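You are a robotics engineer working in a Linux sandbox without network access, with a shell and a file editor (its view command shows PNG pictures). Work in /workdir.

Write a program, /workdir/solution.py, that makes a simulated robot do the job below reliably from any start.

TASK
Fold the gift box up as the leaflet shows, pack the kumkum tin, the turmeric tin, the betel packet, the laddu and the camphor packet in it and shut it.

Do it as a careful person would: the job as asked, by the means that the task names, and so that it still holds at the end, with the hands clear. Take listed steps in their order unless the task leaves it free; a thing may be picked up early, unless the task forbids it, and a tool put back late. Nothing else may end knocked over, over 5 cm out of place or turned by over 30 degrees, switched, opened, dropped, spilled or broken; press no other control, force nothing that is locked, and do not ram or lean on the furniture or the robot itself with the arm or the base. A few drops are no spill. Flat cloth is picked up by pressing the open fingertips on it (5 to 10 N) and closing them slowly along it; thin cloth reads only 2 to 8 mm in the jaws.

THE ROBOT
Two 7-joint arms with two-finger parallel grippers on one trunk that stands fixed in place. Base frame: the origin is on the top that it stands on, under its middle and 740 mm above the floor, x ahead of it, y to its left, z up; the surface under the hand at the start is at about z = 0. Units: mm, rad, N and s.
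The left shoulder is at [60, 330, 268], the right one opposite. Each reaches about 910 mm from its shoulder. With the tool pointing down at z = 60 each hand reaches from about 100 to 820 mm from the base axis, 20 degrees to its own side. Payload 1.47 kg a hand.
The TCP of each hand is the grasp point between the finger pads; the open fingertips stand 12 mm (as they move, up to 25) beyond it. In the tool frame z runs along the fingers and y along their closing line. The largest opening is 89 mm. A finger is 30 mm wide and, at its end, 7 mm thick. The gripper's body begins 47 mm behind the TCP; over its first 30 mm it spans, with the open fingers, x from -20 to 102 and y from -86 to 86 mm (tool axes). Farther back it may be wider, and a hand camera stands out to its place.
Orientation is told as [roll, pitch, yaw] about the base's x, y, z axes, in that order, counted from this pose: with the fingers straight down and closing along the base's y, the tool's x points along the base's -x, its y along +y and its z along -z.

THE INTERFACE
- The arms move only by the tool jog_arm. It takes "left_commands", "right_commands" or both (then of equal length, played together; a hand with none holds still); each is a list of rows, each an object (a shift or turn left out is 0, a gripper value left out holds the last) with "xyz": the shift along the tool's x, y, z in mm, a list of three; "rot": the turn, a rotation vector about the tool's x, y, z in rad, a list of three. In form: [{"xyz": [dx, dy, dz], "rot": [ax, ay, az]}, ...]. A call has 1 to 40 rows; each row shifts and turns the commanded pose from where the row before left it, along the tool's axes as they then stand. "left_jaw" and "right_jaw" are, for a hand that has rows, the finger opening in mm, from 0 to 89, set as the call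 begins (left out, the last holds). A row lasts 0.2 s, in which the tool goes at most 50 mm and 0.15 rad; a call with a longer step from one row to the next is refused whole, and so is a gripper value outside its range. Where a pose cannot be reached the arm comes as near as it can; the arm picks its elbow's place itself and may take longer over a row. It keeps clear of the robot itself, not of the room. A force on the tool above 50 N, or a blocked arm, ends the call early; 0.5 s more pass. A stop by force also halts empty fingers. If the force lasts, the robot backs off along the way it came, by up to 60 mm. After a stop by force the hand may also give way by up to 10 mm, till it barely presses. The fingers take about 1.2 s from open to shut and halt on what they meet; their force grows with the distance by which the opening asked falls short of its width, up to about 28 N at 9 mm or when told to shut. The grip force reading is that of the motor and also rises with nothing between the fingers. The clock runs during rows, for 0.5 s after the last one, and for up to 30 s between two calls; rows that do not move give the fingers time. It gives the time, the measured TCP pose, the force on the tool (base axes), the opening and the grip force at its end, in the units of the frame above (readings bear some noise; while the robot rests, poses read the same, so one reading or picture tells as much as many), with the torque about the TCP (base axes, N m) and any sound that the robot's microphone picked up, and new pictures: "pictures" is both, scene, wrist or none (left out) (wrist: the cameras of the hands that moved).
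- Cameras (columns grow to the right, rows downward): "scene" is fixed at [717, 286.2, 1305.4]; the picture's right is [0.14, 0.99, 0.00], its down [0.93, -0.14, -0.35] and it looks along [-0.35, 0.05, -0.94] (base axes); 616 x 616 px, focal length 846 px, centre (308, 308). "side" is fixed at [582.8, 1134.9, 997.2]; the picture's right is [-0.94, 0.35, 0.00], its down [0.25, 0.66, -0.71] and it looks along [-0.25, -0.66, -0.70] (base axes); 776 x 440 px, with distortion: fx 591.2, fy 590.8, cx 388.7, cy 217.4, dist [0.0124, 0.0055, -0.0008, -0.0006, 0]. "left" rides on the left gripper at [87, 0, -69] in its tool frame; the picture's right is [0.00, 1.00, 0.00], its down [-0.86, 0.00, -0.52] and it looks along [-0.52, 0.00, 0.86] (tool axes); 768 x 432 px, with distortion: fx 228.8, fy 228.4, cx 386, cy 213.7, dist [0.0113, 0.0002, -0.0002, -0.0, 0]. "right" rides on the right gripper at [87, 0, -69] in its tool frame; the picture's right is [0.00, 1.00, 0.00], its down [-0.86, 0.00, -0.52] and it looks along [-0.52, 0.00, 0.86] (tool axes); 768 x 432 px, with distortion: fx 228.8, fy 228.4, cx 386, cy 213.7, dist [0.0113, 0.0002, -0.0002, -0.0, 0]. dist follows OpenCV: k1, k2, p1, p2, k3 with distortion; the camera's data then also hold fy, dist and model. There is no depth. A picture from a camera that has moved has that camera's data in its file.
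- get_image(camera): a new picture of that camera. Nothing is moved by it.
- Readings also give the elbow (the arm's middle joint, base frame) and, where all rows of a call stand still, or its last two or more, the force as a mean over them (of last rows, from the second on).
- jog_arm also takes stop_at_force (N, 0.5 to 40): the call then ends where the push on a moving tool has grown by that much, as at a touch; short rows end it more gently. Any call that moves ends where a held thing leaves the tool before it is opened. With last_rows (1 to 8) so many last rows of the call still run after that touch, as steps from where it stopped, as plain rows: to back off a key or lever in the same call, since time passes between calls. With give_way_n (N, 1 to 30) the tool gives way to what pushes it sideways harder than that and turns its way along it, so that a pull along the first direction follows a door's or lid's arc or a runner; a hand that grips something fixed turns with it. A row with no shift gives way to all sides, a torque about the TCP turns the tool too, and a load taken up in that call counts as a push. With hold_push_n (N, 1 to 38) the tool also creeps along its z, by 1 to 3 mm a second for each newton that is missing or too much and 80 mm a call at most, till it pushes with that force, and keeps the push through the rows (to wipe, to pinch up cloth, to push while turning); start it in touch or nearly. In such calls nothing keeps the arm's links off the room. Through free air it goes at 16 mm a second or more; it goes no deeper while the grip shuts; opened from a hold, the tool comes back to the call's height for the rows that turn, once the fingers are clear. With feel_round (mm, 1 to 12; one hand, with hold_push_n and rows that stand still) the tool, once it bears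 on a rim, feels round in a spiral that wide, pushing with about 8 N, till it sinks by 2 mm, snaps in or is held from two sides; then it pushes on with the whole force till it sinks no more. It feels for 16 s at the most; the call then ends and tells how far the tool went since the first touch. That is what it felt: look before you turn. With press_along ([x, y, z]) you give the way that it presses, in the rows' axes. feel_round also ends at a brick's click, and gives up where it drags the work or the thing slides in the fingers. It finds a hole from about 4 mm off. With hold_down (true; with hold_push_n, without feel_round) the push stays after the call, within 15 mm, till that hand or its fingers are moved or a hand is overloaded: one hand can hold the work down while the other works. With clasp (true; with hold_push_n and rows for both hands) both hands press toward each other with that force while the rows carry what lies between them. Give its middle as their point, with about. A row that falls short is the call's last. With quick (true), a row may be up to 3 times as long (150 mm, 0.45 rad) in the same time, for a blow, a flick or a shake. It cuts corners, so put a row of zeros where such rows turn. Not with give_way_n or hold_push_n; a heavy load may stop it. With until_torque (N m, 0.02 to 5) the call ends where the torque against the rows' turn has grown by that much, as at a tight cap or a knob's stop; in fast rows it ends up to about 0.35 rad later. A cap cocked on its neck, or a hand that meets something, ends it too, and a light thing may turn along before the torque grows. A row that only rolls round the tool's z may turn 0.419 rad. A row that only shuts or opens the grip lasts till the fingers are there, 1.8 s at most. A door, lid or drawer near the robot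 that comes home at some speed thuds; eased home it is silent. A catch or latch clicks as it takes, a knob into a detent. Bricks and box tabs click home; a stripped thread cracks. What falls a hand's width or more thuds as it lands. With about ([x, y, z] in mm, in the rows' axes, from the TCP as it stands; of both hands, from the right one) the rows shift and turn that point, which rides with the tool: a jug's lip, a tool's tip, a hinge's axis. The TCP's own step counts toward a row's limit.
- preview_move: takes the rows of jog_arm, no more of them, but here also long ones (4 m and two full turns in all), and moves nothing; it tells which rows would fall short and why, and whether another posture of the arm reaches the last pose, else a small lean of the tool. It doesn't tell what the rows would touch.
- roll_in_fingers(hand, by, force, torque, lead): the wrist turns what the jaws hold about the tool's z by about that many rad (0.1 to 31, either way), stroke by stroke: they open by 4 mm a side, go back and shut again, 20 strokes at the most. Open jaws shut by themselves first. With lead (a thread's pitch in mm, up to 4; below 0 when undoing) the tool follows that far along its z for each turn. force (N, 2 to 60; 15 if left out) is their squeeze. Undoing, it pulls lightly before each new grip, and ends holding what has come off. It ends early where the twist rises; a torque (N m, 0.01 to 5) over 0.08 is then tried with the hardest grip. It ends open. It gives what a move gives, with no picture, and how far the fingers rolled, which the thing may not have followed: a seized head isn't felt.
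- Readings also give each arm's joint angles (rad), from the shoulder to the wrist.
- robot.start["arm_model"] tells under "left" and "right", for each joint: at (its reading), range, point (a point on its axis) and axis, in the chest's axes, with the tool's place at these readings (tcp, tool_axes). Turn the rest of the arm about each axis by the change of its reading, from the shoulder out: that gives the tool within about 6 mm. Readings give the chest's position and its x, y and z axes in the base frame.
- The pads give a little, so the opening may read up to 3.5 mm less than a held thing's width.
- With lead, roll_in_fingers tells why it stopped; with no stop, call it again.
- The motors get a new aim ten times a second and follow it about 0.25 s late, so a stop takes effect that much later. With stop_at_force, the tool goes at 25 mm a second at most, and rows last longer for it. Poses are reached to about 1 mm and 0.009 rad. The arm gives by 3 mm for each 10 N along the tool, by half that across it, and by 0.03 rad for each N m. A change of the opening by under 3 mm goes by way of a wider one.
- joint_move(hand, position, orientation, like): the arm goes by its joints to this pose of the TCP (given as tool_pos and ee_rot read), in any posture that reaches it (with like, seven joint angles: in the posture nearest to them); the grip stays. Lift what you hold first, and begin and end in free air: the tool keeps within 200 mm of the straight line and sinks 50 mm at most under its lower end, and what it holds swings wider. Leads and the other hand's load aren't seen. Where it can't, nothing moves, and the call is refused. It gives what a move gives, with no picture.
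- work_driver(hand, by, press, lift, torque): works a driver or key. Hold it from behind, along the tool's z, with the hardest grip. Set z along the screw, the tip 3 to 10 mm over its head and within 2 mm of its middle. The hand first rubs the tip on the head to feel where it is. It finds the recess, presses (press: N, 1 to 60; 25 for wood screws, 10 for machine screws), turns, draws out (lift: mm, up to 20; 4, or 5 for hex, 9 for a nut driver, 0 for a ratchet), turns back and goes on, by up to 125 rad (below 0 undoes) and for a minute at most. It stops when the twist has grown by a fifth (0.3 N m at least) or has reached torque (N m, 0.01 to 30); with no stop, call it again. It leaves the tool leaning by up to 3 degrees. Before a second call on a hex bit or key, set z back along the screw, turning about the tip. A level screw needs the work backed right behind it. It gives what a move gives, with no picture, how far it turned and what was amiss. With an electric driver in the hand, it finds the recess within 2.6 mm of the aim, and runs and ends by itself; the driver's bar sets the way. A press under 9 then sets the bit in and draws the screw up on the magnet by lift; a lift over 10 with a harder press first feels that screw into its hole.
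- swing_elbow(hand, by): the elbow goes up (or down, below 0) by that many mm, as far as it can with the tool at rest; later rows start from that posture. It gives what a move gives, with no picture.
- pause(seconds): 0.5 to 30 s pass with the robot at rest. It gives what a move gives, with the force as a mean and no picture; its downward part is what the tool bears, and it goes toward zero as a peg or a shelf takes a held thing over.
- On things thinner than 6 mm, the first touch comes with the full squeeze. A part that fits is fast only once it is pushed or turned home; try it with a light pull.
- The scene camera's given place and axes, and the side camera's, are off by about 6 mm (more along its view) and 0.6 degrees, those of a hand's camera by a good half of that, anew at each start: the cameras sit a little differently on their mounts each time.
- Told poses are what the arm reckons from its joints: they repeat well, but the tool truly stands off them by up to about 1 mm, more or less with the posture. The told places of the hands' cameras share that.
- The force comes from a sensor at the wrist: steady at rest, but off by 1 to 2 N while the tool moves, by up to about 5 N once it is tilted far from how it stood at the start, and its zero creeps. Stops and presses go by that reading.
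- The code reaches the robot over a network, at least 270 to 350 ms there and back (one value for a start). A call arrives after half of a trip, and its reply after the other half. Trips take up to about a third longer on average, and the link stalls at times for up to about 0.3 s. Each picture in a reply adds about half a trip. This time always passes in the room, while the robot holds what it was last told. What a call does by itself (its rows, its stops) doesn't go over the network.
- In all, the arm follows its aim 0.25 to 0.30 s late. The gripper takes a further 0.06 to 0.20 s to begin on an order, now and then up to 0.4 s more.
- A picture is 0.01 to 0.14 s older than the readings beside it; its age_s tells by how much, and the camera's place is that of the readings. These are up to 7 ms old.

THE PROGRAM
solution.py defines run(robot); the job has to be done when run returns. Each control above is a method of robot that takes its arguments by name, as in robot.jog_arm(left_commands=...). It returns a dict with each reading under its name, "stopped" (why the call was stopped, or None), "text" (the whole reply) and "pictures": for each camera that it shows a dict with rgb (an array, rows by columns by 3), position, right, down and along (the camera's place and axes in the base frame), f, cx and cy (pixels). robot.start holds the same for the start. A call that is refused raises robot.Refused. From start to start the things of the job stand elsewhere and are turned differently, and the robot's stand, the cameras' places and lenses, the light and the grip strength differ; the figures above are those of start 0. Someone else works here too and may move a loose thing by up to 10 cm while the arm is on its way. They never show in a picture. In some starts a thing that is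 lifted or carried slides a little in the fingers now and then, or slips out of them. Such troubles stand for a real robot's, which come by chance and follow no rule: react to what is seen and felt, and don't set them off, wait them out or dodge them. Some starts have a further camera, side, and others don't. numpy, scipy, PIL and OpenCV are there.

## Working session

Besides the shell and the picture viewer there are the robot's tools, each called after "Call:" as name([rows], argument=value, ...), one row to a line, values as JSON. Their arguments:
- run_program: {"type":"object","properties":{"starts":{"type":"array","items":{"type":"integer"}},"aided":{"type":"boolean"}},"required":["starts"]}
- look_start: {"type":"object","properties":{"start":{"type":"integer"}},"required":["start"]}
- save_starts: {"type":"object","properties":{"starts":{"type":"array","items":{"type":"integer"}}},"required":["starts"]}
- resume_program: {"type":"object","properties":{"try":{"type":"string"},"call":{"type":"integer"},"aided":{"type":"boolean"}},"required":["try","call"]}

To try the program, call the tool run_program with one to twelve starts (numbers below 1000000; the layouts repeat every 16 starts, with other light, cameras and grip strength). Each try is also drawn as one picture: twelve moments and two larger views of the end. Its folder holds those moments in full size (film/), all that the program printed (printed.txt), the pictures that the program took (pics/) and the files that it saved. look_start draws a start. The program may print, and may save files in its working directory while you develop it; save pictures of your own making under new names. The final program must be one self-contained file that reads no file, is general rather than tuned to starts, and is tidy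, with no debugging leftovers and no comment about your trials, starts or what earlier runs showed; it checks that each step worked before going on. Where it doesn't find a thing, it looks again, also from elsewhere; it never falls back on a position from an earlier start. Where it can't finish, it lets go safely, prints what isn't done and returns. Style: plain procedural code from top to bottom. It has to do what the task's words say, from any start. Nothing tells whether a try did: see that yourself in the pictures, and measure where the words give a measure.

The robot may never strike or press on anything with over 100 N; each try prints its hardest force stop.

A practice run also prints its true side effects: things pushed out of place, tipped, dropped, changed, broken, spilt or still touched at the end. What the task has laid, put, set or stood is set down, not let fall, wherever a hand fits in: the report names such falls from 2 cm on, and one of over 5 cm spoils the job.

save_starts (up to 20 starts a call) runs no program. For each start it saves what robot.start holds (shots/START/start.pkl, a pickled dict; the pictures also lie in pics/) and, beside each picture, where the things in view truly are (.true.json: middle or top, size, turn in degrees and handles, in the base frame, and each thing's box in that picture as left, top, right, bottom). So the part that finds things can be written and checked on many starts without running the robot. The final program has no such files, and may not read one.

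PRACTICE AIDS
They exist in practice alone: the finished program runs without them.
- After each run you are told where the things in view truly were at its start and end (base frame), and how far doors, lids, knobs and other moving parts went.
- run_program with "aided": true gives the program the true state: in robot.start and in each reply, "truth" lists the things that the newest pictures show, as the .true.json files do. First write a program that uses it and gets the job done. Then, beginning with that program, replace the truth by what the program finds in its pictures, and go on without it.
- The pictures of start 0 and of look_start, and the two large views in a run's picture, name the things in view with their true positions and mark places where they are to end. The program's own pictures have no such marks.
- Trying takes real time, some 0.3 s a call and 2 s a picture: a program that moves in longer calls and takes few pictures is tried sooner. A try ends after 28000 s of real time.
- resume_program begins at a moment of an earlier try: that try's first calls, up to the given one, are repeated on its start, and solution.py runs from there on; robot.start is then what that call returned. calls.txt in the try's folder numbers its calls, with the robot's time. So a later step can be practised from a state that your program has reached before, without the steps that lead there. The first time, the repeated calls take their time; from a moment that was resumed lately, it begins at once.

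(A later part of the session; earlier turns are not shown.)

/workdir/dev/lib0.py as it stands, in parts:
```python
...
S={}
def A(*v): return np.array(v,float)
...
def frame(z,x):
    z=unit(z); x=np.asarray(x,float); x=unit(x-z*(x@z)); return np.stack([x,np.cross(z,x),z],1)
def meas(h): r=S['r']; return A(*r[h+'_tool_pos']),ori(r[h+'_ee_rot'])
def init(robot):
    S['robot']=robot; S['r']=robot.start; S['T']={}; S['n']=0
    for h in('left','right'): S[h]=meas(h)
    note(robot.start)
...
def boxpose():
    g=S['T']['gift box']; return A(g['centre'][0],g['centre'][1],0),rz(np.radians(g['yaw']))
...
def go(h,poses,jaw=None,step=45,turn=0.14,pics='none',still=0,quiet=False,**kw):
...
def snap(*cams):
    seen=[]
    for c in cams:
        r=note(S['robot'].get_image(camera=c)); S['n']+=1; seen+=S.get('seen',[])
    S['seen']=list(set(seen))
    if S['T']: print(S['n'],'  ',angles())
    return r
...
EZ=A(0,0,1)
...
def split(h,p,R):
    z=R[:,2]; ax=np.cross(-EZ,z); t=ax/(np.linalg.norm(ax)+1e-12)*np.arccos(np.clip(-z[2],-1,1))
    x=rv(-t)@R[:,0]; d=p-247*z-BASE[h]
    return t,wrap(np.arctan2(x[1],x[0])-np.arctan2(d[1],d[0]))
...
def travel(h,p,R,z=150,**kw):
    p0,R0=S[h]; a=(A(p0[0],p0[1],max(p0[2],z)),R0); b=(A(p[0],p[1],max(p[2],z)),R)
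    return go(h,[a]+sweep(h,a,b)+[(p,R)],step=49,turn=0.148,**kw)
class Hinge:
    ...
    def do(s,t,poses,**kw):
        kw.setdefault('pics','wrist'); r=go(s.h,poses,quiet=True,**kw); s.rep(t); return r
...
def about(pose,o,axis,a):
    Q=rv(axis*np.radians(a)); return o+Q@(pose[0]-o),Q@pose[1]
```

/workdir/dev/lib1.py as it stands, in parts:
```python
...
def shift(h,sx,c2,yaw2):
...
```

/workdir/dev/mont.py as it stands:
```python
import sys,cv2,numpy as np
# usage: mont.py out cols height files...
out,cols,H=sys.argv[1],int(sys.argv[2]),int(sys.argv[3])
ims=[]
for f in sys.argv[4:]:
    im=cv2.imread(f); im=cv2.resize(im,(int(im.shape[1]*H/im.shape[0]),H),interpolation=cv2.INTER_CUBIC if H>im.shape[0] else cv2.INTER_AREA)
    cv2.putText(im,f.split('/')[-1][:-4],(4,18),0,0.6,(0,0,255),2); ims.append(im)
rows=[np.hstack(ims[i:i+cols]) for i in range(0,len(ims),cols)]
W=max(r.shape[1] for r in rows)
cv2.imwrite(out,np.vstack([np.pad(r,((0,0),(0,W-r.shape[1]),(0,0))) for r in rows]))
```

```bash
cd /workdir; python3 dev/mont.py /tmp/m.png 2 616 $(ls runs/027_start6/pics/*scene.png | tail -1) $(ls runs/027_start6/pics/*right.png | tail -1); tail -2 runs/027_start6/calls.txt
```

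```text
94 235.8 s jog_arm
95 236.3 s get_image
```

View /tmp/m.png

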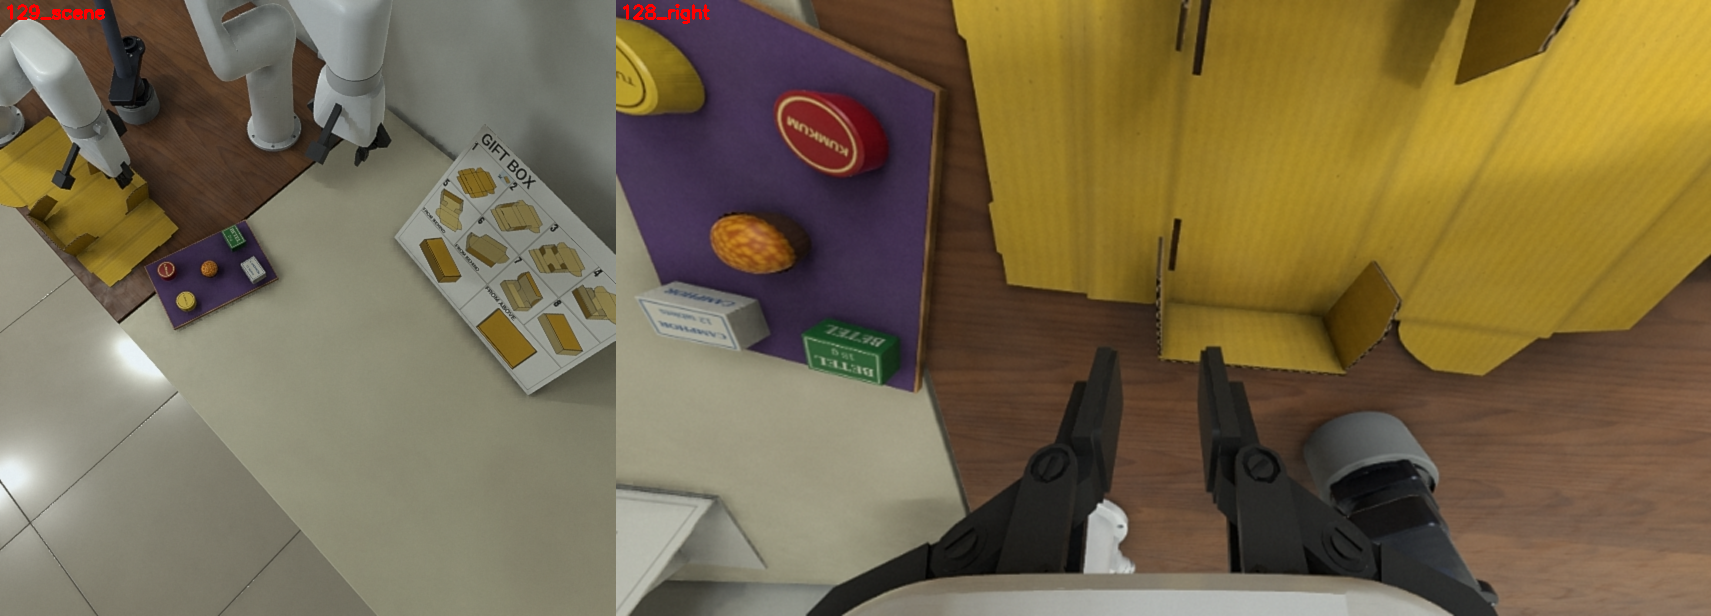

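```bash
cd /workdir; cat >> dev/lib1.py <<'EOF'
def hold(h,pt,cam,N=20):
    c,B=boxpose(); R=frame(-EZ,B@A(*cam,0)); p=c+B@A(*pt,3+24.5)
    travel(h,p+EZ*6,R,jaw=0,quiet=True,z=140)
    go(h,[(p-EZ*8,R)],step=1,stop_at_force=3)
    go(h,[],still=12,hold_push_n=N,hold_down=True)
def front1(h,xw=57,L=109):
    c,B=boxpose(); H=Hinge(h,c+B@A(xw,-64,0),B@A(0,-1,0),B@A(np.sign(xw),0,0),'front wall,wall top,inner wall')
    w=40
    def Ap(x,z,l=0,w=w):
        p,R=H.M(x,z,l,w); l=np.radians(l); return p-w/2*(np.cos(l)*H.u+np.sin(l)*EZ),R
    travel(h,*Ap(L+6,8,-4.5),jaw=w,quiet=True,z=140)
    H.do('touch',[Ap(L+6,-6,-4.5)],step=1,stop_at_force=3,pics='none')
    m,M=meas(h); z0=(m-Ap(L+6,0,-4.5)[0])[2]; print('z0',z0)
    H.do('in',[Ap(L+6,z0+0.5,-4.5),Ap(L-4,z0+0.5,-4.5)],step=5,still=1)
    def Q(d):
        t=np.radians(d); pre=4*np.clip((70-d)/20,0,1)
        return Ap(L*np.cos(t)-pre+1.5*np.sin(t),z0+0.5+L*np.sin(t)-np.clip(d-45,0,45)/45*22,-4.5*max(0,1-d/20))
    for a,b in ((0,10),(10,25),(25,45),(45,70),(70,90)):
        H.do('th%d'%b,[Q(d) for d in np.arange(a+5,b+1,5)])
    def T(d,r=33):
        t=np.radians(d); return Ap(-3.5+r*np.cos(t)+3*np.sin(t),52.5+r*np.sin(t)-3*np.cos(t))
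    for a,b in ((90,120),(120,150),(150,180)):
        H.do('top%d'%b,[T(d) for d in np.arange(a+10,b+1,10)])
    return H
EOF
cat > dev/e19.py <<'EOF'
def run(robot):
    init(robot); snap('right')
    shift('right',-1,A(300,-90,0),165)
    hold('right',(-28,40),(-1,0))
    front1('left')
    snap('scene','right')
EOF
cat dev/lib0.py dev/lib1.py dev/e19.py > solution.py
```

```text
(no output)
```

Call:
resume_program(try="027_start6", call=94, aided=true)

```text
start 6: the program ran to its end; ended at 288 s after 22 calls; force stops 0; side effects: gift box is still touched; picture: runs/028_start6/film.png
truly, at the start (base frame, mm): gift box middle [587.0, 462.0, 2.0], turned -127.0 degrees; kumkum tin middle [439.0, 122.0, 19.0], turned 19.0 degrees; gift box inside top [588.0, 461.0, 3.0], turned -127.0 degrees; turmeric tin middle [507.0, 169.0, 19.0], turned 23.0 degrees; betel packet middle [360.0, 256.0, 19.0], turned 31.0 degrees; laddu middle [435.0, 211.0, 24.0], turned 27.0 degrees; camphor packet middle [434.0, 302.0, 19.0], turned 35.0 degrees; gift box right front ear middle [439.0, 415.0, 2.0], turned to -0.0 degrees (shut 90.0, open 0.0); gift box inner wall middle [470.0, 551.0, 2.0], turned to -0.0 degrees (shut 90.0, open 0.0); gift box wall top middle [492.0, 534.0, 2.0], turned to -0.0 degrees (shut 90.0, open 0.0); gift box front wall middle [515.0, 516.0, 2.0], turned to -0.0 degrees (shut 90.0, open 0.0); gift box right side middle [510.0, 361.0, 2.0], turned to 0.0 degrees (shut 90.0, open 0.0); gift box left front ear middle [592.0, 618.0, 2.0], turned to -0.0 degrees (shut 90.0, open 0.0); gift box leaflet middle [459.0, 803.0, 133.0], turned 36.0 degrees; purple felt board middle [435.0, 211.0, 5.0], turned 29.0 degrees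; gift box right back ear middle [582.0, 307.0, 2.0], turned to 0.0 degrees (shut 90.0, open 0.0)
truly, at the end (base frame, mm): gift box middle [302.0, -89.0, 2.0], turned 166.0 degrees; kumkum tin middle [439.0, 122.0, 19.0], turned 19.0 degrees; gift box inside top [302.0, -91.0, 3.0], turned 166.0 degrees; turmeric tin middle [507.0, 169.0, 19.0], turned 23.0 degrees; betel packet middle [360.0, 256.0, 19.0], turned 31.0 degrees; laddu middle [435.0, 211.0, 24.0], turned 27.0 degrees; camphor packet middle [434.0, 302.0, 19.0], turned 35.0 degrees; gift box left back ear middle [364.0, -170.0, 33.0], turned to 84.1 degrees (shut 90.0, open 0.0); gift box back wall middle [280.0, -176.0, 2.0], turned to 0.1 degrees (shut 90.0, open 0.0); gift box right side middle [197.0, -63.0, 26.0], turned to 75.1 degrees (shut 90.0, open 0.0); gift box right front ear middle [240.0, -8.0, 34.0], turned to 83.6 degrees (shut 90.0, open 0.0); gift box right back ear middle [208.0, -131.0, 33.0], turned to 83.7 degrees (shut 90.0, open 0.0); gift box left side middle [406.0, -116.0, 26.0], turned to 76.7 degrees (shut 90.0, open 0.0); gift box left front ear middle [395.0, -46.0, 33.0], turned to 82.5 degrees (shut 90.0, open 0.0); gift box front wall middle [324.0, -2.0, 2.0], turned to -0.0 degrees (shut 90.0, open 0.0); gift box lid middle [260.0, -258.0, 5.0], turned to 3.7 degrees (shut 90.0, open 0.0)
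truly, parts that move: gift box right front ear turns from 90 (shut) to 0 (open) degrees: -0 at the start, -1.7 to 149.1 on the way, 83.6 at the end; gift box inner wall turns from 90 (shut) to 0 (open) degrees: -0 at the start, -0 to 4.1 on the way, 0.1 at the end; gift box wall top turns from 90 (shut) to 0 (open) degrees: -0 at the start, -0 to 4.6 on the way, 0.1 at the end; gift box front wall turns from 90 (shut) to 0 (open) degrees: -0 at the start, -0 to 6.2 on the way, -0 at the end; gift box right side turns from 90 (shut) to 0 (open) degrees: 0 at the start, 0 to 91.5 on the way, 75.1 at the end; gift box left front ear turns from 90 (shut) to 0 (open) degrees: -0 at the start, -0 to 82.5 on the way, 82.5 at the end; gift box right back ear turns from 90 (shut) to 0 (open) degrees: 0 at the start, -1.9 to 149.1 on the way, 83.7 at the end; gift box left side turns from 90 (shut) to 0 (open) degrees: 76.6 at the start, 76.5 to 91 on the way, 76.7 at the end
1    box [285.0, -60.0, 2.0] yaw 137.0 tilt 0 | bw=-0 fw=0 iw=1 lfe=82 ls=76 rbe=84 rfe=84 rs=75 wt=1
3 pinch tipmid 0.4 18.8 lean 0.1 w 2.7 gf 25.4 F 0.0 0.1 M -0.09  [286.0, -60.0, 2.0] 0 [90.0] []
4 move tipmid 19.9 18.9 lean 0.0 w 2.7 gf 24.9 F 0.3 0.5 M -0.09  [301.0, -90.0, 2.0] 0 [89.9] []
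5 open tipmid 0.8 19.6 lean -0.0 w 40.2 gf 0.1 F 0.5 -0.2 M -0.08  [301.0, -91.0, 2.0] 0 [76.8] []
6 up tipmid 0.4 110.8 lean 0.1 w 40.2 gf 0.1 F 0.5 -0.1 M -0.08  [301.0, -91.0, 2.0] 0 [76.8] []
8 right t 256.8 err [1.5 0.4 8.3] rerr 0.007 pos [ 319.2 -136.5   27.8] F [0.2, -0.5, 0.1] w 0.0 stop stopped in row 8 (right hand): the force on the to []
9 right t 260.0 err [ 0.5  0.4 -0.5] rerr 0.002 pos [ 319.7 -136.1   27.3] F [-6.3, -4.9, 19.8] w 0.0 stop  []
11 touch tipmid 95.1 2.3 lean -4.6 w 39.8 gf 0.1 F 0.1 0.3 M -0.01  9 (left hand): the force on the tool changed  [302.0, -89.0, 2.0] 0 [-0.0, 1.0, 1.2] []
z0 0.7367472744951549
12 in tipmid 89.2 2.3 lean -4.2 w 41.0 gf 3.6 F 7.9 -0.2 M 0.18  [302.0, -89.0, 2.0] 0 [-0.0, 1.0, 1.0] []
13 th10 tipmid 87.0 19.8 lean -1.9 w 41.0 gf 3.0 F 7.1 0.0 M 0.08  [302.0, -90.0, 2.0] 0 [6.2, 4.6, 4.1] []
14 th25 tipmid 75.0 47.0 lean 0.0 w 39.8 gf 0.0 F 0.1 0.0 M -0.03  [302.0, -90.0, 2.0] 0 [-0.0, 0.1, 0.1] []
15 th45 tipmid 54.2 78.0 lean 0.0 w 39.8 gf 0.0 F 0.2 -0.3 M -0.02  [302.0, -90.0, 2.0] 0 [-0.0, 0.1, 0.1] []
16 th70 tipmid 18.6 91.1 lean 0.0 w 39.8 gf 0.1 F -0.1 -0.2 M 0.01  [302.0, -89.0, 2.0] 0 [-0.0, 0.1, 0.1] []
17 th90 tipmid -18.7 88.3 lean 0.0 w 39.8 gf 0.0 F -0.1 -0.2 M 0.02  [302.0, -89.0, 2.0] 0 [-0.0, 0.1, 0.1] []
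18 top120 tipmid -37.5 82.4 lean 0.0 w 39.8 gf 0.2 F 0.0 -0.1 M -0.02  [302.0, -89.0, 2.0] 0 [-0.0, 0.1, 0.1] []
19 top150 tipmid -50.9 71.2 lean 0.0 w 39.8 gf 0.1 F -0.2 0.0 M 0.03  [302.0, -89.0, 2.0] 0 [-0.0, 0.1, 0.1] []
20 top180 tipmid -56.3 55.2 lean 0.0 w 39.8 gf 0.1 F 0.1 -0.1 M -0.00  [302.0, -89.0, 2.0] 0 [-0.0, 0.1, 0.1] []
22    box [302.0, -89.0, 2.0] yaw 166.0 tilt 0 | bw=0 fw=-0 lbe=84 lfe=82 ls=77 l=4 rbe=84 rfe=84 rs=75
```

```bash
cd /workdir; cat >> dev/lib1.py <<'EOF'
def pitch(h,sx,sy,ang=45,yp=38):
    c,B=boxpose(); e=B@A(0,sy,0)
    H=Hinge(h,c+B@A(sx*101.6,sy*yp,0),B@A(sx,0,0),-e,'front wall,back wall,left side,right side')
    print('psi',split(h,*H.M(0,20,0,3)))
    travel(h,*H.M(5,16,0,3),jaw=44,quiet=True,z=120)
    H.do('pinch',[H.M(0,14,0,3)],jaw=0,still=2,pics='none')
    p0=S[h]; o=c+e*64-EZ*0; ax=np.cross(EZ,e)
    for a in (10,20,30,40,ang):
        H.do('p%d'%a,[about(p0,o,ax,a)],turn=0.1,still=10*(a==ang))
    H.do('back',[about(p0,o,ax,a) for a in np.linspace(ang,0,7)],turn=0.148)
    H.do('open',[],jaw=40,still=1,pics='none')
    H.do('up',[H.M(0,110,0,3)])
EOF
cat > dev/e20.py <<'EOF'
def run(robot):
    init(robot); snap('right')
    pitch('right',-1,-1,50)
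    snap('scene')
EOF
cat dev/lib0.py dev/lib1.py dev/e20.py > solution.py; sed -n '95,104p' runs/028_start6/calls.txt
```

```text
95 236.3 s get_image
96 241.9 s jog_arm
97 243.9 s jog_arm
98 246.1 s jog_arm
99 247.8 s jog_arm
100 249.3 s jog_arm
101 254.3 s jog_arm
102 256.8 s jog_arm
103 260.0 s jog_arm
104 268.6 s jog_arm
```

Call:
resume_program(try="028_start6", call=100, aided=true)

```text
start 6: the program ran to its end; ended at 275 s after 12 calls; force stops 0; side effects: none; picture: runs/029_start6/film.png
truly, at the start (base frame, mm): gift box middle [587.0, 462.0, 2.0], turned -127.0 degrees; kumkum tin middle [439.0, 122.0, 19.0], turned 19.0 degrees; gift box inside top [588.0, 461.0, 3.0], turned -127.0 degrees; turmeric tin middle [507.0, 169.0, 19.0], turned 23.0 degrees; betel packet middle [360.0, 256.0, 19.0], turned 31.0 degrees; laddu middle [435.0, 211.0, 24.0], turned 27.0 degrees; camphor packet middle [434.0, 302.0, 19.0], turned 35.0 degrees; gift box right front ear middle [439.0, 415.0, 2.0], turned to -0.0 degrees (shut 90.0, open 0.0); gift box inner wall middle [470.0, 551.0, 2.0], turned to -0.0 degrees (shut 90.0, open 0.0); gift box wall top middle [492.0, 534.0, 2.0], turned to -0.0 degrees (shut 90.0, open 0.0); gift box front wall middle [515.0, 516.0, 2.0], turned to -0.0 degrees (shut 90.0, open 0.0); gift box right side middle [510.0, 361.0, 2.0], turned to 0.0 degrees (shut 90.0, open 0.0); gift box left front ear middle [592.0, 618.0, 2.0], turned to -0.0 degrees (shut 90.0, open 0.0); gift box leaflet middle [459.0, 803.0, 133.0], turned 36.0 degrees; purple felt board middle [435.0, 211.0, 5.0], turned 29.0 degrees; gift box right back ear middle [582.0, 307.0, 2.0], turned to 0.0 degrees (shut 90.0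, open 0.0)
truly, at the end (base frame, mm): gift box middle [302.0, -89.0, 2.0], turned 165.0 degrees; kumkum tin middle [439.0, 122.0, 19.0], turned 19.0 degrees; gift box inside top [301.0, -90.0, 3.0], turned 165.0 degrees; turmeric tin middle [507.0, 169.0, 19.0], turned 23.0 degrees; betel packet middle [360.0, 256.0, 19.0], turned 31.0 degrees; laddu middle [435.0, 211.0, 24.0], turned 27.0 degrees; camphor packet middle [434.0, 302.0, 19.0], turned 35.0 degrees; gift box left front ear middle [395.0, -48.0, 33.0], turned to 84.5 degrees (shut 90.0, open 0.0); gift box left side middle [406.0, -117.0, 27.0], turned to 76.8 degrees (shut 90.0, open 0.0); gift box left back ear middle [362.0, -171.0, 33.0], turned to 84.1 degrees (shut 90.0, open 0.0); gift box front wall middle [325.0, -4.0, 12.0], turned to 23.9 degrees (shut 90.0, open 0.0); gift box wall top middle [331.0, 21.0, 24.0], turned to 1.1 degrees (shut 90.0, open 0.0); gift box inner wall middle [338.0, 46.0, 36.0], turned to 1.2 degrees (shut 90.0, open 0.0); gift box back wall middle [279.0, -176.0, 2.0], turned to -0.2 degrees (shut 90.0, open 0.0); gift box right front ear middle [241.0, -6.0, 34.0], turned to 83.6 degrees (shut 90.0, open 0.0); gift box right back ear middle [207.0, -130.0, 34.0], turned to 83.8 degrees (shut 90.0, open 0.0)
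truly, parts that move: gift box right front ear turns from 90 (shut) to 0 (open) degrees: -0 at the start, -0 to 83.7 on the way, 83.6 at the end; gift box inner wall turns from 90 (shut) to 0 (open) degrees: -0 at the start, -0 to 1.2 on the way, 1.2 at the end; gift box wall top turns from 90 (shut) to 0 (open) degrees: -0 at the start, -0 to 1.1 on the way, 1.1 at the end; gift box front wall turns from 90 (shut) to 0 (open) degrees: -0 at the start, -0 to 50 on the way, 23.9 at the end; gift box right side turns from 90 (shut) to 0 (open) degrees: 0 at the start, 0 to 75.3 on the way, 75.3 at the end; gift box left front ear turns from 90 (shut) to 0 (open) degrees: -0 at the start, -0 to 86.7 on the way, 84.5 at the end; gift box right back ear turns from 90 (shut) to 0 (open) degrees: 0 at the start, 0 to 83.8 on the way, 83.8 at the end; gift box left side turns from 90 (shut) to 0 (open) degrees: 76.5 at the start, 76.5 to 90 on the way, 76.8 at the end
1    box [301.0, -91.0, 2.0] yaw 165.0 tilt 0 | bw=-0 fw=0 lbe=84 lfe=82 llw=1 ls=77 rbe=84 rfe=84 wt=1
psi (array([ 0., -0.,  0.]), np.float64(-2.4531157330818787))
3 pinch tipmid 0.6 13.3 lean -0.1 w 2.7 gf 25.0 F 0.6 0.2 M -0.10  [302.0, -89.0, 2.0] 0 [0.3, -0.2, 89.7, None] []
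4 p10 tipmid 1.3 18.6 lean -0.0 w 2.7 gf 24.9 F 0.5 1.1 M -0.14  [303.0, -88.0, 14.0] 10 [8.6, -1.2, 89.9, None] []
5 p20 tipmid 0.6 23.1 lean -0.1 w 2.7 gf 24.1 F -0.1 2.4 M -0.15  [303.0, -84.0, 25.0] 20 [18.0, -1.4, 89.8, None] []
6 p30 tipmid 0.2 25.6 lean -0.4 w 2.7 gf 25.1 F 1.1 3.1 M -0.24  [304.0, -79.0, 34.0] 30 [29.0, -1.4, 89.1, None] []
7 p40 tipmid -0.1 28.1 lean -0.2 w 2.7 gf 25.0 F -0.3 3.6 M -0.22  [306.0, -73.0, 43.0] 40 [39.8, -1.5, 89.6, None] []
8 p50 tipmid 0.4 30.1 lean -0.3 w 2.7 gf 25.0 F 0.4 5.5 M -0.12  [308.0, -65.0, 51.0] 50 [50.0, -1.5, 89.4, None] []
9 back tipmid -0.2 13.1 lean -0.1 w 2.7 gf 24.9 F 0.3 -0.2 M -0.06  [302.0, -89.0, 2.0] 0 [23.9, -0.1, 89.8, None] []
10 open tipmid 0.2 13.8 lean -0.1 w 40.2 gf 0.1 F 0.3 -0.3 M -0.05  [302.0, -89.0, 2.0] 0 [23.9, -0.2, 76.8, None] []
11 up tipmid 0.7 110.8 lean -0.0 w 40.2 gf 0.1 F 0.4 0.0 M -0.07  [302.0, -89.0, 2.0] 0 [23.9, -0.2, 76.8, None] []
12    box [302.0, -89.0, 2.0] yaw 165.0 tilt 0 | bw=-0 fw=24 iw=1 lbe=84 lfe=84 ls=77 rbe=84 rfe=84 wt=1
```

```bash
cd /workdir; ls; ls dev; cat dev/lib0.py; echo ------; cat dev/lib1.py; echo -----; cat dev/e20.py
```

```text
dev
pics
runs
shots
solution.py
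start0
common.py
e1.py
e10.py
e11.py
e12.py
e13.py
e14.py
e15.py
e16.py
e17.py
e18.py
e19.py
e2.py
e20.py
e3.py
e4.py
e5.py
e6.py
e7.py
e8.py
e9.py
lib0.py
lib1.py
mont.py
import numpy as np, cv2, json, time
from scipy.spatial.transform import Rotation as Rot
np.set_printoptions(precision=1,suppress=True,linewidth=200)
DOWN=np.diag([-1.,1,-1])
S={}
def A(*v): return np.array(v,float)
def unit(v): v=np.asarray(v,float); return v/np.linalg.norm(v)
def rv(v): return Rot.from_rotvec(v).as_matrix()
def rz(a): return rv([0,0,a])
def ori(e): return Rot.from_euler('xyz',e).as_matrix()@DOWN
def eul(R): return Rot.from_matrix(R@DOWN).as_euler('xyz')
def frame(z,x):
    z=unit(z); x=np.asarray(x,float); x=unit(x-z*(x@z)); return np.stack([x,np.cross(z,x),z],1)
def meas(h): r=S['r']; return A(*r[h+'_tool_pos']),ori(r[h+'_ee_rot'])
def init(robot):
    S['robot']=robot; S['r']=robot.start; S['T']={}; S['n']=0
    for h in('left','right'): S[h]=meas(h)
    note(robot.start)
def note(r):
    S['r']=r
    t=r.get('truth')
    if t:
        if isinstance(t,dict): t=t['things']
        S['seen']=[x['name'] for x in t]
        for x in t: S['T'][x['name']]=x
    return r
def boxpose():
    g=S['T']['gift box']; return A(g['centre'][0],g['centre'][1],0),rz(np.radians(g['yaw']))
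def angles():
    g=S['T']['gift box']
    return f"box {g['centre']} yaw {g['yaw']} tilt {g['tilt']} | "+' '.join(f"{''.join(w[0] for w in n.split()[2:])}={S['T'][n]['now']:.0f}" for n in sorted(S['seen']) if 'now' in S['T'][n])
def rows_to(h,poses,step=45,turn=0.14):
    p,R=S[h]; rows=[]
    for q,Q in poses:
        w=Rot.from_matrix(R.T@Q).as_rotvec()
        n=max(1,int(np.ceil(max(np.linalg.norm(q-p)/step,np.linalg.norm(w)/turn)-1e-6)))
        d=(q-p)/n
        for k in range(n):
            rows.append({'xyz':(R.T@d).tolist(),'rot':(w/n).tolist()}); R=R@rv(w/n)
        p=q; R=Q
    return rows,(p,R)
def go(h,poses,jaw=None,step=45,turn=0.14,pics='none',still=0,quiet=False,**kw):
    rows,end=rows_to(h,poses,step,turn)
    rows+= [{'xyz':[0,0,0]}]*still
    while rows:
        part,rows=rows[:40],rows[40:]
        a={h+'_commands':part,**kw}
        if jaw is not None: a[h+'_jaw']=jaw
        if not rows and pics!='none': a['pictures']=pics
        r=note(S['robot'].jog_arm(**a)); S['n']+=1
        if r['stopped']: break
    S[h]=meas(h) if (r['stopped'] or 'hold_push_n' in kw) else end
    if not quiet:
        m,M=meas(h)
        print(S['n'],h,'t',r['time_s'],'err',m-end[0],'rerr %.3f'%np.linalg.norm(Rot.from_matrix(M.T@end[1]).as_rotvec()),'pos',m,'F',r[h+'_contact_force'],'w',r[h+'_grip_width'],'stop',(r['stopped'] or '')[:50],[l for l in r['text'].split('\n') if 'sound' in l or 'heard' in l])
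    return r
def jm(h,p,R,like=None):
    a=dict(hand=h,position=list(map(float,p)),orientation=eul(R).tolist())
    if like is not None: a['like']=like
    r=note(S['robot'].joint_move(**a)); S[h]=(np.array(p,float),R); S['n']+=1
    print(S['n'],'jm',h,r['time_s'],meas(h)[0]-p,r[h+'_joint angles'],r['stopped'])
    return r
def snap(*cams):
    seen=[]
    for c in cams:
        r=note(S['robot'].get_image(camera=c)); S['n']+=1; seen+=S.get('seen',[])
    S['seen']=list(set(seen))
    if S['T']: print(S['n'],'  ',angles())
    return r
def tip(w): return 12.1+np.sqrt(55**2-(w/2-8.9)**2)-41.9
EZ=A(0,0,1)
BASE={'left':A(60,330,0),'right':A(60,-330,0)}
def wrap(a): return (a+np.pi)%(2*np.pi)-np.pi
def lean(u,v,l): return frame(np.sin(l)*u-np.cos(l)*EZ,v)
def split(h,p,R):
    z=R[:,2]; ax=np.cross(-EZ,z); t=ax/(np.linalg.norm(ax)+1e-12)*np.arccos(np.clip(-z[2],-1,1))
    x=rv(-t)@R[:,0]; d=p-247*z-BASE[h]
    return t,wrap(np.arctan2(x[1],x[0])-np.arctan2(d[1],d[0]))
def join(h,p,t,psi):
    z=rv(t)@-EZ; d=p-247*z-BASE[h]; a=psi+np.arctan2(d[1],d[0])
    return rv(t)@frame(-EZ,A(np.cos(a),np.sin(a),0))
def sweep(h,a,b):
    t0,s0=split(h,*a); t1,s1=split(h,*b)
    n=int(np.ceil(max(np.linalg.norm(b[0]-a[0])/45,(abs(s1-s0)+np.linalg.norm(t1-t0))/0.11,1)))
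    out=[]
    for k in np.arange(1,n+1)/n:
        p=a[0]+k*(b[0]-a[0]); out.append((p,join(h,p,t0+k*(t1-t0),s0+k*(s1-s0))))
    return out
def travel(h,p,R,z=150,**kw):
    p0,R0=S[h]; a=(A(p0[0],p0[1],max(p0[2],z)),R0); b=(A(p[0],p[1],max(p[2],z)),R)
    return go(h,[a]+sweep(h,a,b)+[(p,R)],step=49,turn=0.148,**kw)
class Hinge:
    def __init__(s,h,o,u,v,name): s.h,s.o,s.u,s.v,s.name=h,o,u,v,name
    def M(s,x,z,l,w):
        R=lean(s.u,s.v,np.radians(l)); return s.o+s.u*x+EZ*z-tip(w)*R[:,2],R
    def P(s,x,z,l,w,k=7):
        p,R=s.M(x,z,l,w); l=np.radians(l)
        return p+(w/2+k)*(np.cos(l)*s.u+np.sin(l)*EZ),R
    def rep(s,t):
        h,u,o=s.h,s.u,s.o
        r=S['r']; m,M=meas(h); w=r[h+'_grip_width']; n=M[:,1]*np.sign(M[:,1]@u)
        k=m+tip(w)*M[:,2]-o; F=A(*r[h+'_contact_force']); g=S['T'].get('gift box',{})
        print(S['n'],t,'tipmid %.1f %.1f'%(k@u,k[2]),'lean %.1f'%np.degrees(np.arcsin(n[2])),'w',w,'gf',r[h+'_gripper_force'],'F %.1f %.1f'%(F@u,F[2]),'M %.2f'%(A(*r[h+'_moment'])@np.cross(u,EZ)),(r['stopped'] or '')[14:60],g.get('centre'),g.get('tilt'),[S['T'].get('gift box '+q,{}).get('now') for q in s.name.split(',')],[l for l in r['text'].split('\n') if 'sound' in l or 'heard' in l])
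    def do(s,t,poses,**kw):
        kw.setdefault('pics','wrist'); r=go(s.h,poses,quiet=True,**kw); s.rep(t); return r
    def w(s): return S['r'][s.h+'_grip_width']
def about(pose,o,axis,a):
    Q=rv(axis*np.radians(a)); return o+Q@(pose[0]-o),Q@pose[1]
------
PARK={'left':(A(330,480,300),rz(2.6)@DOWN),'right':(A(250,-600,300),rz(1.5)@DOWN)}
def psi_ok(h,pose): return abs(split(h,*pose)[1])
def hinge(h,pt,out,name):
    c,B=boxpose(); u=B@A(*out,0); o=c+B@A(*pt,0); v=np.cross(EZ,u)
    if v@(o-BASE[h])<0: v=-v
    return Hinge(h,o,u,v,name)
def raise_panel(H,L,top=40,hold=20,pics='none'):
    h=H.h; ax=np.cross(H.u,EZ); x0=L+5-96
    travel(h,*H.P(x0,14,0.3,89),jaw=89,quiet=True,z=120)
    H.do('press',[H.P(x0,-5,0.3,89)],still=1,step=10,pics=pics)
    H.do('pinch',[H.P(x0,-5,0.3,84)],jaw=73,still=2,pics=pics)
    H.do('tilt',[H.P(x0+1,-6,8,80),H.P(x0+2,-6,16,78)],turn=0.08,still=4,pics='wrist')
    H.do('free',[H.P(x0+2,8,12,89)],jaw=89,still=0,pics=pics)
    H.o=H.o-3*H.u
    w=L+10
    H.do('open',[H.M(L/2,18,3,w)],jaw=w,still=1,pics='wrist')
    H.do('press',[H.M(L/2,-5,0,w)],still=0,step=12,pics=pics)
    H.do('pinch',[H.M(L/2,-3,0,52)],jaw=0,still=2,pics=pics)
    H.do('lift',[H.M(L/2,L*0.3,0,12)],step=5,pics='wrist')
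    m,M=meas(h); k=m+tip(H.w())*M[:,2]-H.o
    th=0.3
    for _ in range(20): th=np.arcsin(np.clip((k[2]+H.w()*np.tan(th)-3)/L,0,0.8))
    H.o=H.o+H.u*(k@H.u+H.w()/2-L*np.cos(th)); print('theta',np.degrees(th),H.o)
    p0=S[h]
    H.do('lean',[about(p0,H.o+1.5*EZ,ax,l) for l in range(8,41,8)],turn=0.145,still=3,pics='wrist')
    H.do('open',[],jaw=70,still=2,pics=pics)
    H.do('free',[H.M(L*0.4,50,10,70),H.M(L*0.4,30,0,70),H.M(L*0.4,6,0,70)],pics='wrist')
    H.do('close',[H.M(L*0.4,10,0,70)],jaw=0,still=1,pics=pics)
    H.do('up',[H.M(L*0.3,18,0,3)],step=4,pics='wrist')
    m,M=meas(h); H.o=H.o+H.u*((m-H.o)@H.u); p0=H.M(0,17,0,3)
    H.do('over',[about(p0,H.o+1.5*EZ,ax,l) for l in np.linspace(0,top,6)],turn=0.145,still=hold,pics='wrist')
    H.do('back',[about(p0,H.o+1.5*EZ,ax,l) for l in np.linspace(top,0,6)],turn=0.145,pics=pics)
    H.do('open',[],jaw=40,still=1,pics=pics)
    H.do('up',[H.M(0,110,0,3)],pics='wrist')
def ear(h,sx,sy,top=155,pitch=2.0):
    c,B=boxpose(); name=('right' if sx>0 else 'left')+(' back' if sy>0 else ' front')+' ear'
    u=B@A(sx,0,0); e=B@A(0,sy,0); o=c+B@A(sx*101.6,sy*61,0); sg=sx*sy
    best=None
    for v in (e,-e):
        H=Hinge(h,o,u,v,name+','+name.split()[0]+' side')
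        p,R=H.M(0,27,0,3); p0=(p+e*36,R)
        a=split(h,*p0)[1]; worst=max(abs(a),abs(a+sg*np.radians(top)))
        if best is None or worst<best[0]: best=(worst,H,p0)
    _,H,p0=best
    travel(h,p0[0]+u*5+EZ*50,p0[1],jaw=40,quiet=True,z=120)
    H.do('down',[(p0[0]+u*5,p0[1])],pics='none')
    H.do('pinch',[p0],jaw=0,still=2,pics='none')
    path=[]
    for a in np.linspace(0,top,20):
        q=about(p0,o,EZ*sg,a)
        path.append(about(q,o,np.cross(e,EZ),pitch))
    H.do('roll',path,turn=0.148,still=15)
    H.do('back',[about(p0,o,EZ*sg,a) for a in np.linspace(top,90,9)],turn=0.148,pics='none')
    H.do('open',[],jaw=30,still=1,pics='none')
    H.do('up',[(S[h][0]+EZ*90,S[h][1])])
def shift(h,sx,c2,yaw2):
    c,B=boxpose(); B2=rz(np.radians(yaw2)); best=None
    for sv in (1,-1):
        H=Hinge(h,c+B@A(sx*101.6,0,0),B@A(sx,0,0),B@A(0,sv,0),'left side'); G=Hinge(h,c2+B2@A(sx*101.6,0,0),B2@A(sx,0,0),B2@A(0,sv,0),'left side')
        a=split(h,*H.M(0,20,0,3))[1]; b=split(h,*G.M(0,20,0,3))[1]
        worst=max(abs(a),abs(b))+10*(abs(a-b)>np.pi)
        if best is None or worst<best[0]: best=(worst,H,G)
    _,H,G=best
    travel(h,*H.M(5,20,0,3),jaw=44,quiet=True,z=120)
    H.do('pinch',[H.M(0,19,0,3)],jaw=0,still=2,pics='none')
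    H.do('move',[H.M(0,24,0,3)]+sweep(h,H.M(0,24,0,3),G.M(0,24,0,3))+[G.M(0,19,0,3)],step=25,turn=0.1,pics='none')
    G.do('open',[],jaw=40,still=1,pics='none')
    G.do('up',[G.M(0,110,0,3)])
def hold(h,pt,cam,N=20):
    c,B=boxpose(); R=frame(-EZ,B@A(*cam,0)); p=c+B@A(*pt,3+24.5)
    travel(h,p+EZ*6,R,jaw=0,quiet=True,z=140)
    go(h,[(p-EZ*8,R)],step=1,stop_at_force=3)
    go(h,[],still=12,hold_push_n=N,hold_down=True)
def front1(h,xw=57,L=109):
    c,B=boxpose(); H=Hinge(h,c+B@A(xw,-64,0),B@A(0,-1,0),B@A(np.sign(xw),0,0),'front wall,wall top,inner wall')
    w=40
    def Ap(x,z,l=0,w=w):
        p,R=H.M(x,z,l,w); l=np.radians(l); return p-w/2*(np.cos(l)*H.u+np.sin(l)*EZ),R
    travel(h,*Ap(L+6,8,-4.5),jaw=w,quiet=True,z=140)
    H.do('touch',[Ap(L+6,-6,-4.5)],step=1,stop_at_force=3,pics='none')
    m,M=meas(h); z0=(m-Ap(L+6,0,-4.5)[0])[2]; print('z0',z0)
    H.do('in',[Ap(L+6,z0+0.5,-4.5),Ap(L-4,z0+0.5,-4.5)],step=5,still=1)
    def Q(d):
        t=np.radians(d); pre=4*np.clip((70-d)/20,0,1)
        return Ap(L*np.cos(t)-pre+1.5*np.sin(t),z0+0.5+L*np.sin(t)-np.clip(d-45,0,45)/45*22,-4.5*max(0,1-d/20))
    for a,b in ((0,10),(10,25),(25,45),(45,70),(70,90)):
        H.do('th%d'%b,[Q(d) for d in np.arange(a+5,b+1,5)])
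    def T(d,r=33):
        t=np.radians(d); return Ap(-3.5+r*np.cos(t)+3*np.sin(t),52.5+r*np.sin(t)-3*np.cos(t))
    for a,b in ((90,120),(120,150),(150,180)):
        H.do('top%d'%b,[T(d) for d in np.arange(a+10,b+1,10)])
    return H
def pitch(h,sx,sy,ang=45,yp=38):
    c,B=boxpose(); e=B@A(0,sy,0)
    H=Hinge(h,c+B@A(sx*101.6,sy*yp,0),B@A(sx,0,0),-e,'front wall,back wall,left side,right side')
    print('psi',split(h,*H.M(0,20,0,3)))
    travel(h,*H.M(5,16,0,3),jaw=44,quiet=True,z=120)
    H.do('pinch',[H.M(0,14,0,3)],jaw=0,still=2,pics='none')
    p0=S[h]; o=c+e*64-EZ*0; ax=np.cross(EZ,e)
    for a in (10,20,30,40,ang):
        H.do('p%d'%a,[about(p0,o,ax,a)],turn=0.1,still=10*(a==ang))
    H.do('back',[about(p0,o,ax,a) for a in np.linspace(ang,0,7)],turn=0.148)
    H.do('open',[],jaw=40,still=1,pics='none')
    H.do('up',[H.M(0,110,0,3)])
-----
def run(robot):
    init(robot); snap('right')
    pitch('right',-1,-1,50)
    snap('scene')
```

```bash
cd /workdir; ls runs; tail -20 runs/029_start6/calls.txt | cut -c1-220; tail -40 runs/029_start6/printed.txt | cut -c1-260; cat dev/common.py
```

```text
002_start9
003_start9
004_start9
005_start9
006_start9
007_start9
008_start9
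009_start9
010_start9
011_start9
012_start9
013_start9
014_start9
016_start6
017_start6
018_start6
019_start6
020_start6
021_start6
022_start6
023_start6
024_start6
025_start6
026_start6
027_start6
028_start6
029_start6
93 234.6 s jog_arm
94 235.8 s jog_arm
95 236.3 s get_image
96 241.9 s jog_arm
97 243.9 s jog_arm
98 246.1 s jog_arm
99 247.8 s jog_arm
100 249.3 s jog_arm
101 249.8 s get_image
102 257.4 s jog_arm
103 259.4 s jog_arm
104 260.6 s jog_arm
105 262.0 s jog_arm
106 263.4 s jog_arm
107 264.8 s jog_arm
108 268.2 s jog_arm
109 270.6 s jog_arm
110 272.5 s jog_arm
111 274.0 s jog_arm
112 274.6 s get_image
1    box [301.0, -91.0, 2.0] yaw 165.0 tilt 0 | bw=-0 fw=0 lbe=84 lfe=82 llw=1 ls=77 rbe=84 rfe=84 wt=1
psi (array([ 0., -0.,  0.]), np.float64(-2.4531157330818787))
3 pinch tipmid 0.6 13.3 lean -0.1 w 2.7 gf 25.0 F 0.6 0.2 M -0.10  [302.0, -89.0, 2.0] 0 [0.3, -0.2, 89.7, None] []
4 p10 tipmid 1.3 18.6 lean -0.0 w 2.7 gf 24.9 F 0.5 1.1 M -0.14  [303.0, -88.0, 14.0] 10 [8.6, -1.2, 89.9, None] []
5 p20 tipmid 0.6 23.1 lean -0.1 w 2.7 gf 24.1 F -0.1 2.4 M -0.15  [303.0, -84.0, 25.0] 20 [18.0, -1.4, 89.8, None] []
6 p30 tipmid 0.2 25.6 lean -0.4 w 2.7 gf 25.1 F 1.1 3.1 M -0.24  [304.0, -79.0, 34.0] 30 [29.0, -1.4, 89.1, None] []
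7 p40 tipmid -0.1 28.1 lean -0.2 w 2.7 gf 25.0 F -0.3 3.6 M -0.22  [306.0, -73.0, 43.0] 40 [39.8, -1.5, 89.6, None] []
8 p50 tipmid 0.4 30.1 lean -0.3 w 2.7 gf 25.0 F 0.4 5.5 M -0.12  [308.0, -65.0, 51.0] 50 [50.0, -1.5, 89.4, None] []
9 back tipmid -0.2 13.1 lean -0.1 w 2.7 gf 24.9 F 0.3 -0.2 M -0.06  [302.0, -89.0, 2.0] 0 [23.9, -0.1, 89.8, None] []
10 open tipmid 0.2 13.8 lean -0.1 w 40.2 gf 0.1 F 0.3 -0.3 M -0.05  [302.0, -89.0, 2.0] 0 [23.9, -0.2, 76.8, None] []
11 up tipmid 0.7 110.8 lean -0.0 w 40.2 gf 0.1 F 0.4 0.0 M -0.07  [302.0, -89.0, 2.0] 0 [23.9, -0.2, 76.8, None] []
12    box [302.0, -89.0, 2.0] yaw 165.0 tilt 0 | bw=-0 fw=24 iw=1 lbe=84 lfe=84 ls=77 rbe=84 rfe=84 wt=1
import json,pickle,glob
import numpy as np, cv2
def load(i):
    s=pickle.load(open(f'/workdir/shots/{i}/start.pkl','rb'))
    T={}
    for f in glob.glob(f'/workdir/shots/{i}/pics/*.true.json'):
        for t in json.load(open(f))['things']: T[t['name']]=t
    return s,T
def proj(p,P):
    P=np.asarray(P,float)-np.array(p['position'])
    z=P@np.array(p['along']); x=P@np.array(p['right'])/z; y=P@np.array(p['down'])/z
    d=p.get('dist')
    if d is not None:
        r2=x*x+y*y; k=1+d[0]*r2+d[1]*r2**2+d[4]*r2**3
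        x,y=x*k+2*d[2]*x*y+d[3]*(r2+2*x*x), y*k+d[2]*(r2+2*y*y)+2*d[3]*x*y
    return np.stack([p['cx']+p['f']*x,p['cy']+p.get('fy',p['f'])*y],-1)
def rect(p,o,u,v,ur,vr,res):
    U,V=np.meshgrid(np.arange(ur[0],ur[1],res),np.arange(vr[0],vr[1],res if vr[1]>vr[0] else -res))
    P=np.array(o)+U[...,None]*np.array(u)+V[...,None]*np.array(v)
    q=proj(p,P).astype(np.float32)
    return cv2.remap(p['rgb'],q[...,0],q[...,1],cv2.INTER_CUBIC)
def save(n,im): cv2.imwrite(n,im[...,::-1])
def loadpic(f):
    p=json.load(open(f[:-4]+'.json')); p['rgb']=cv2.imread(f)[...,::-1].copy(); return p
```

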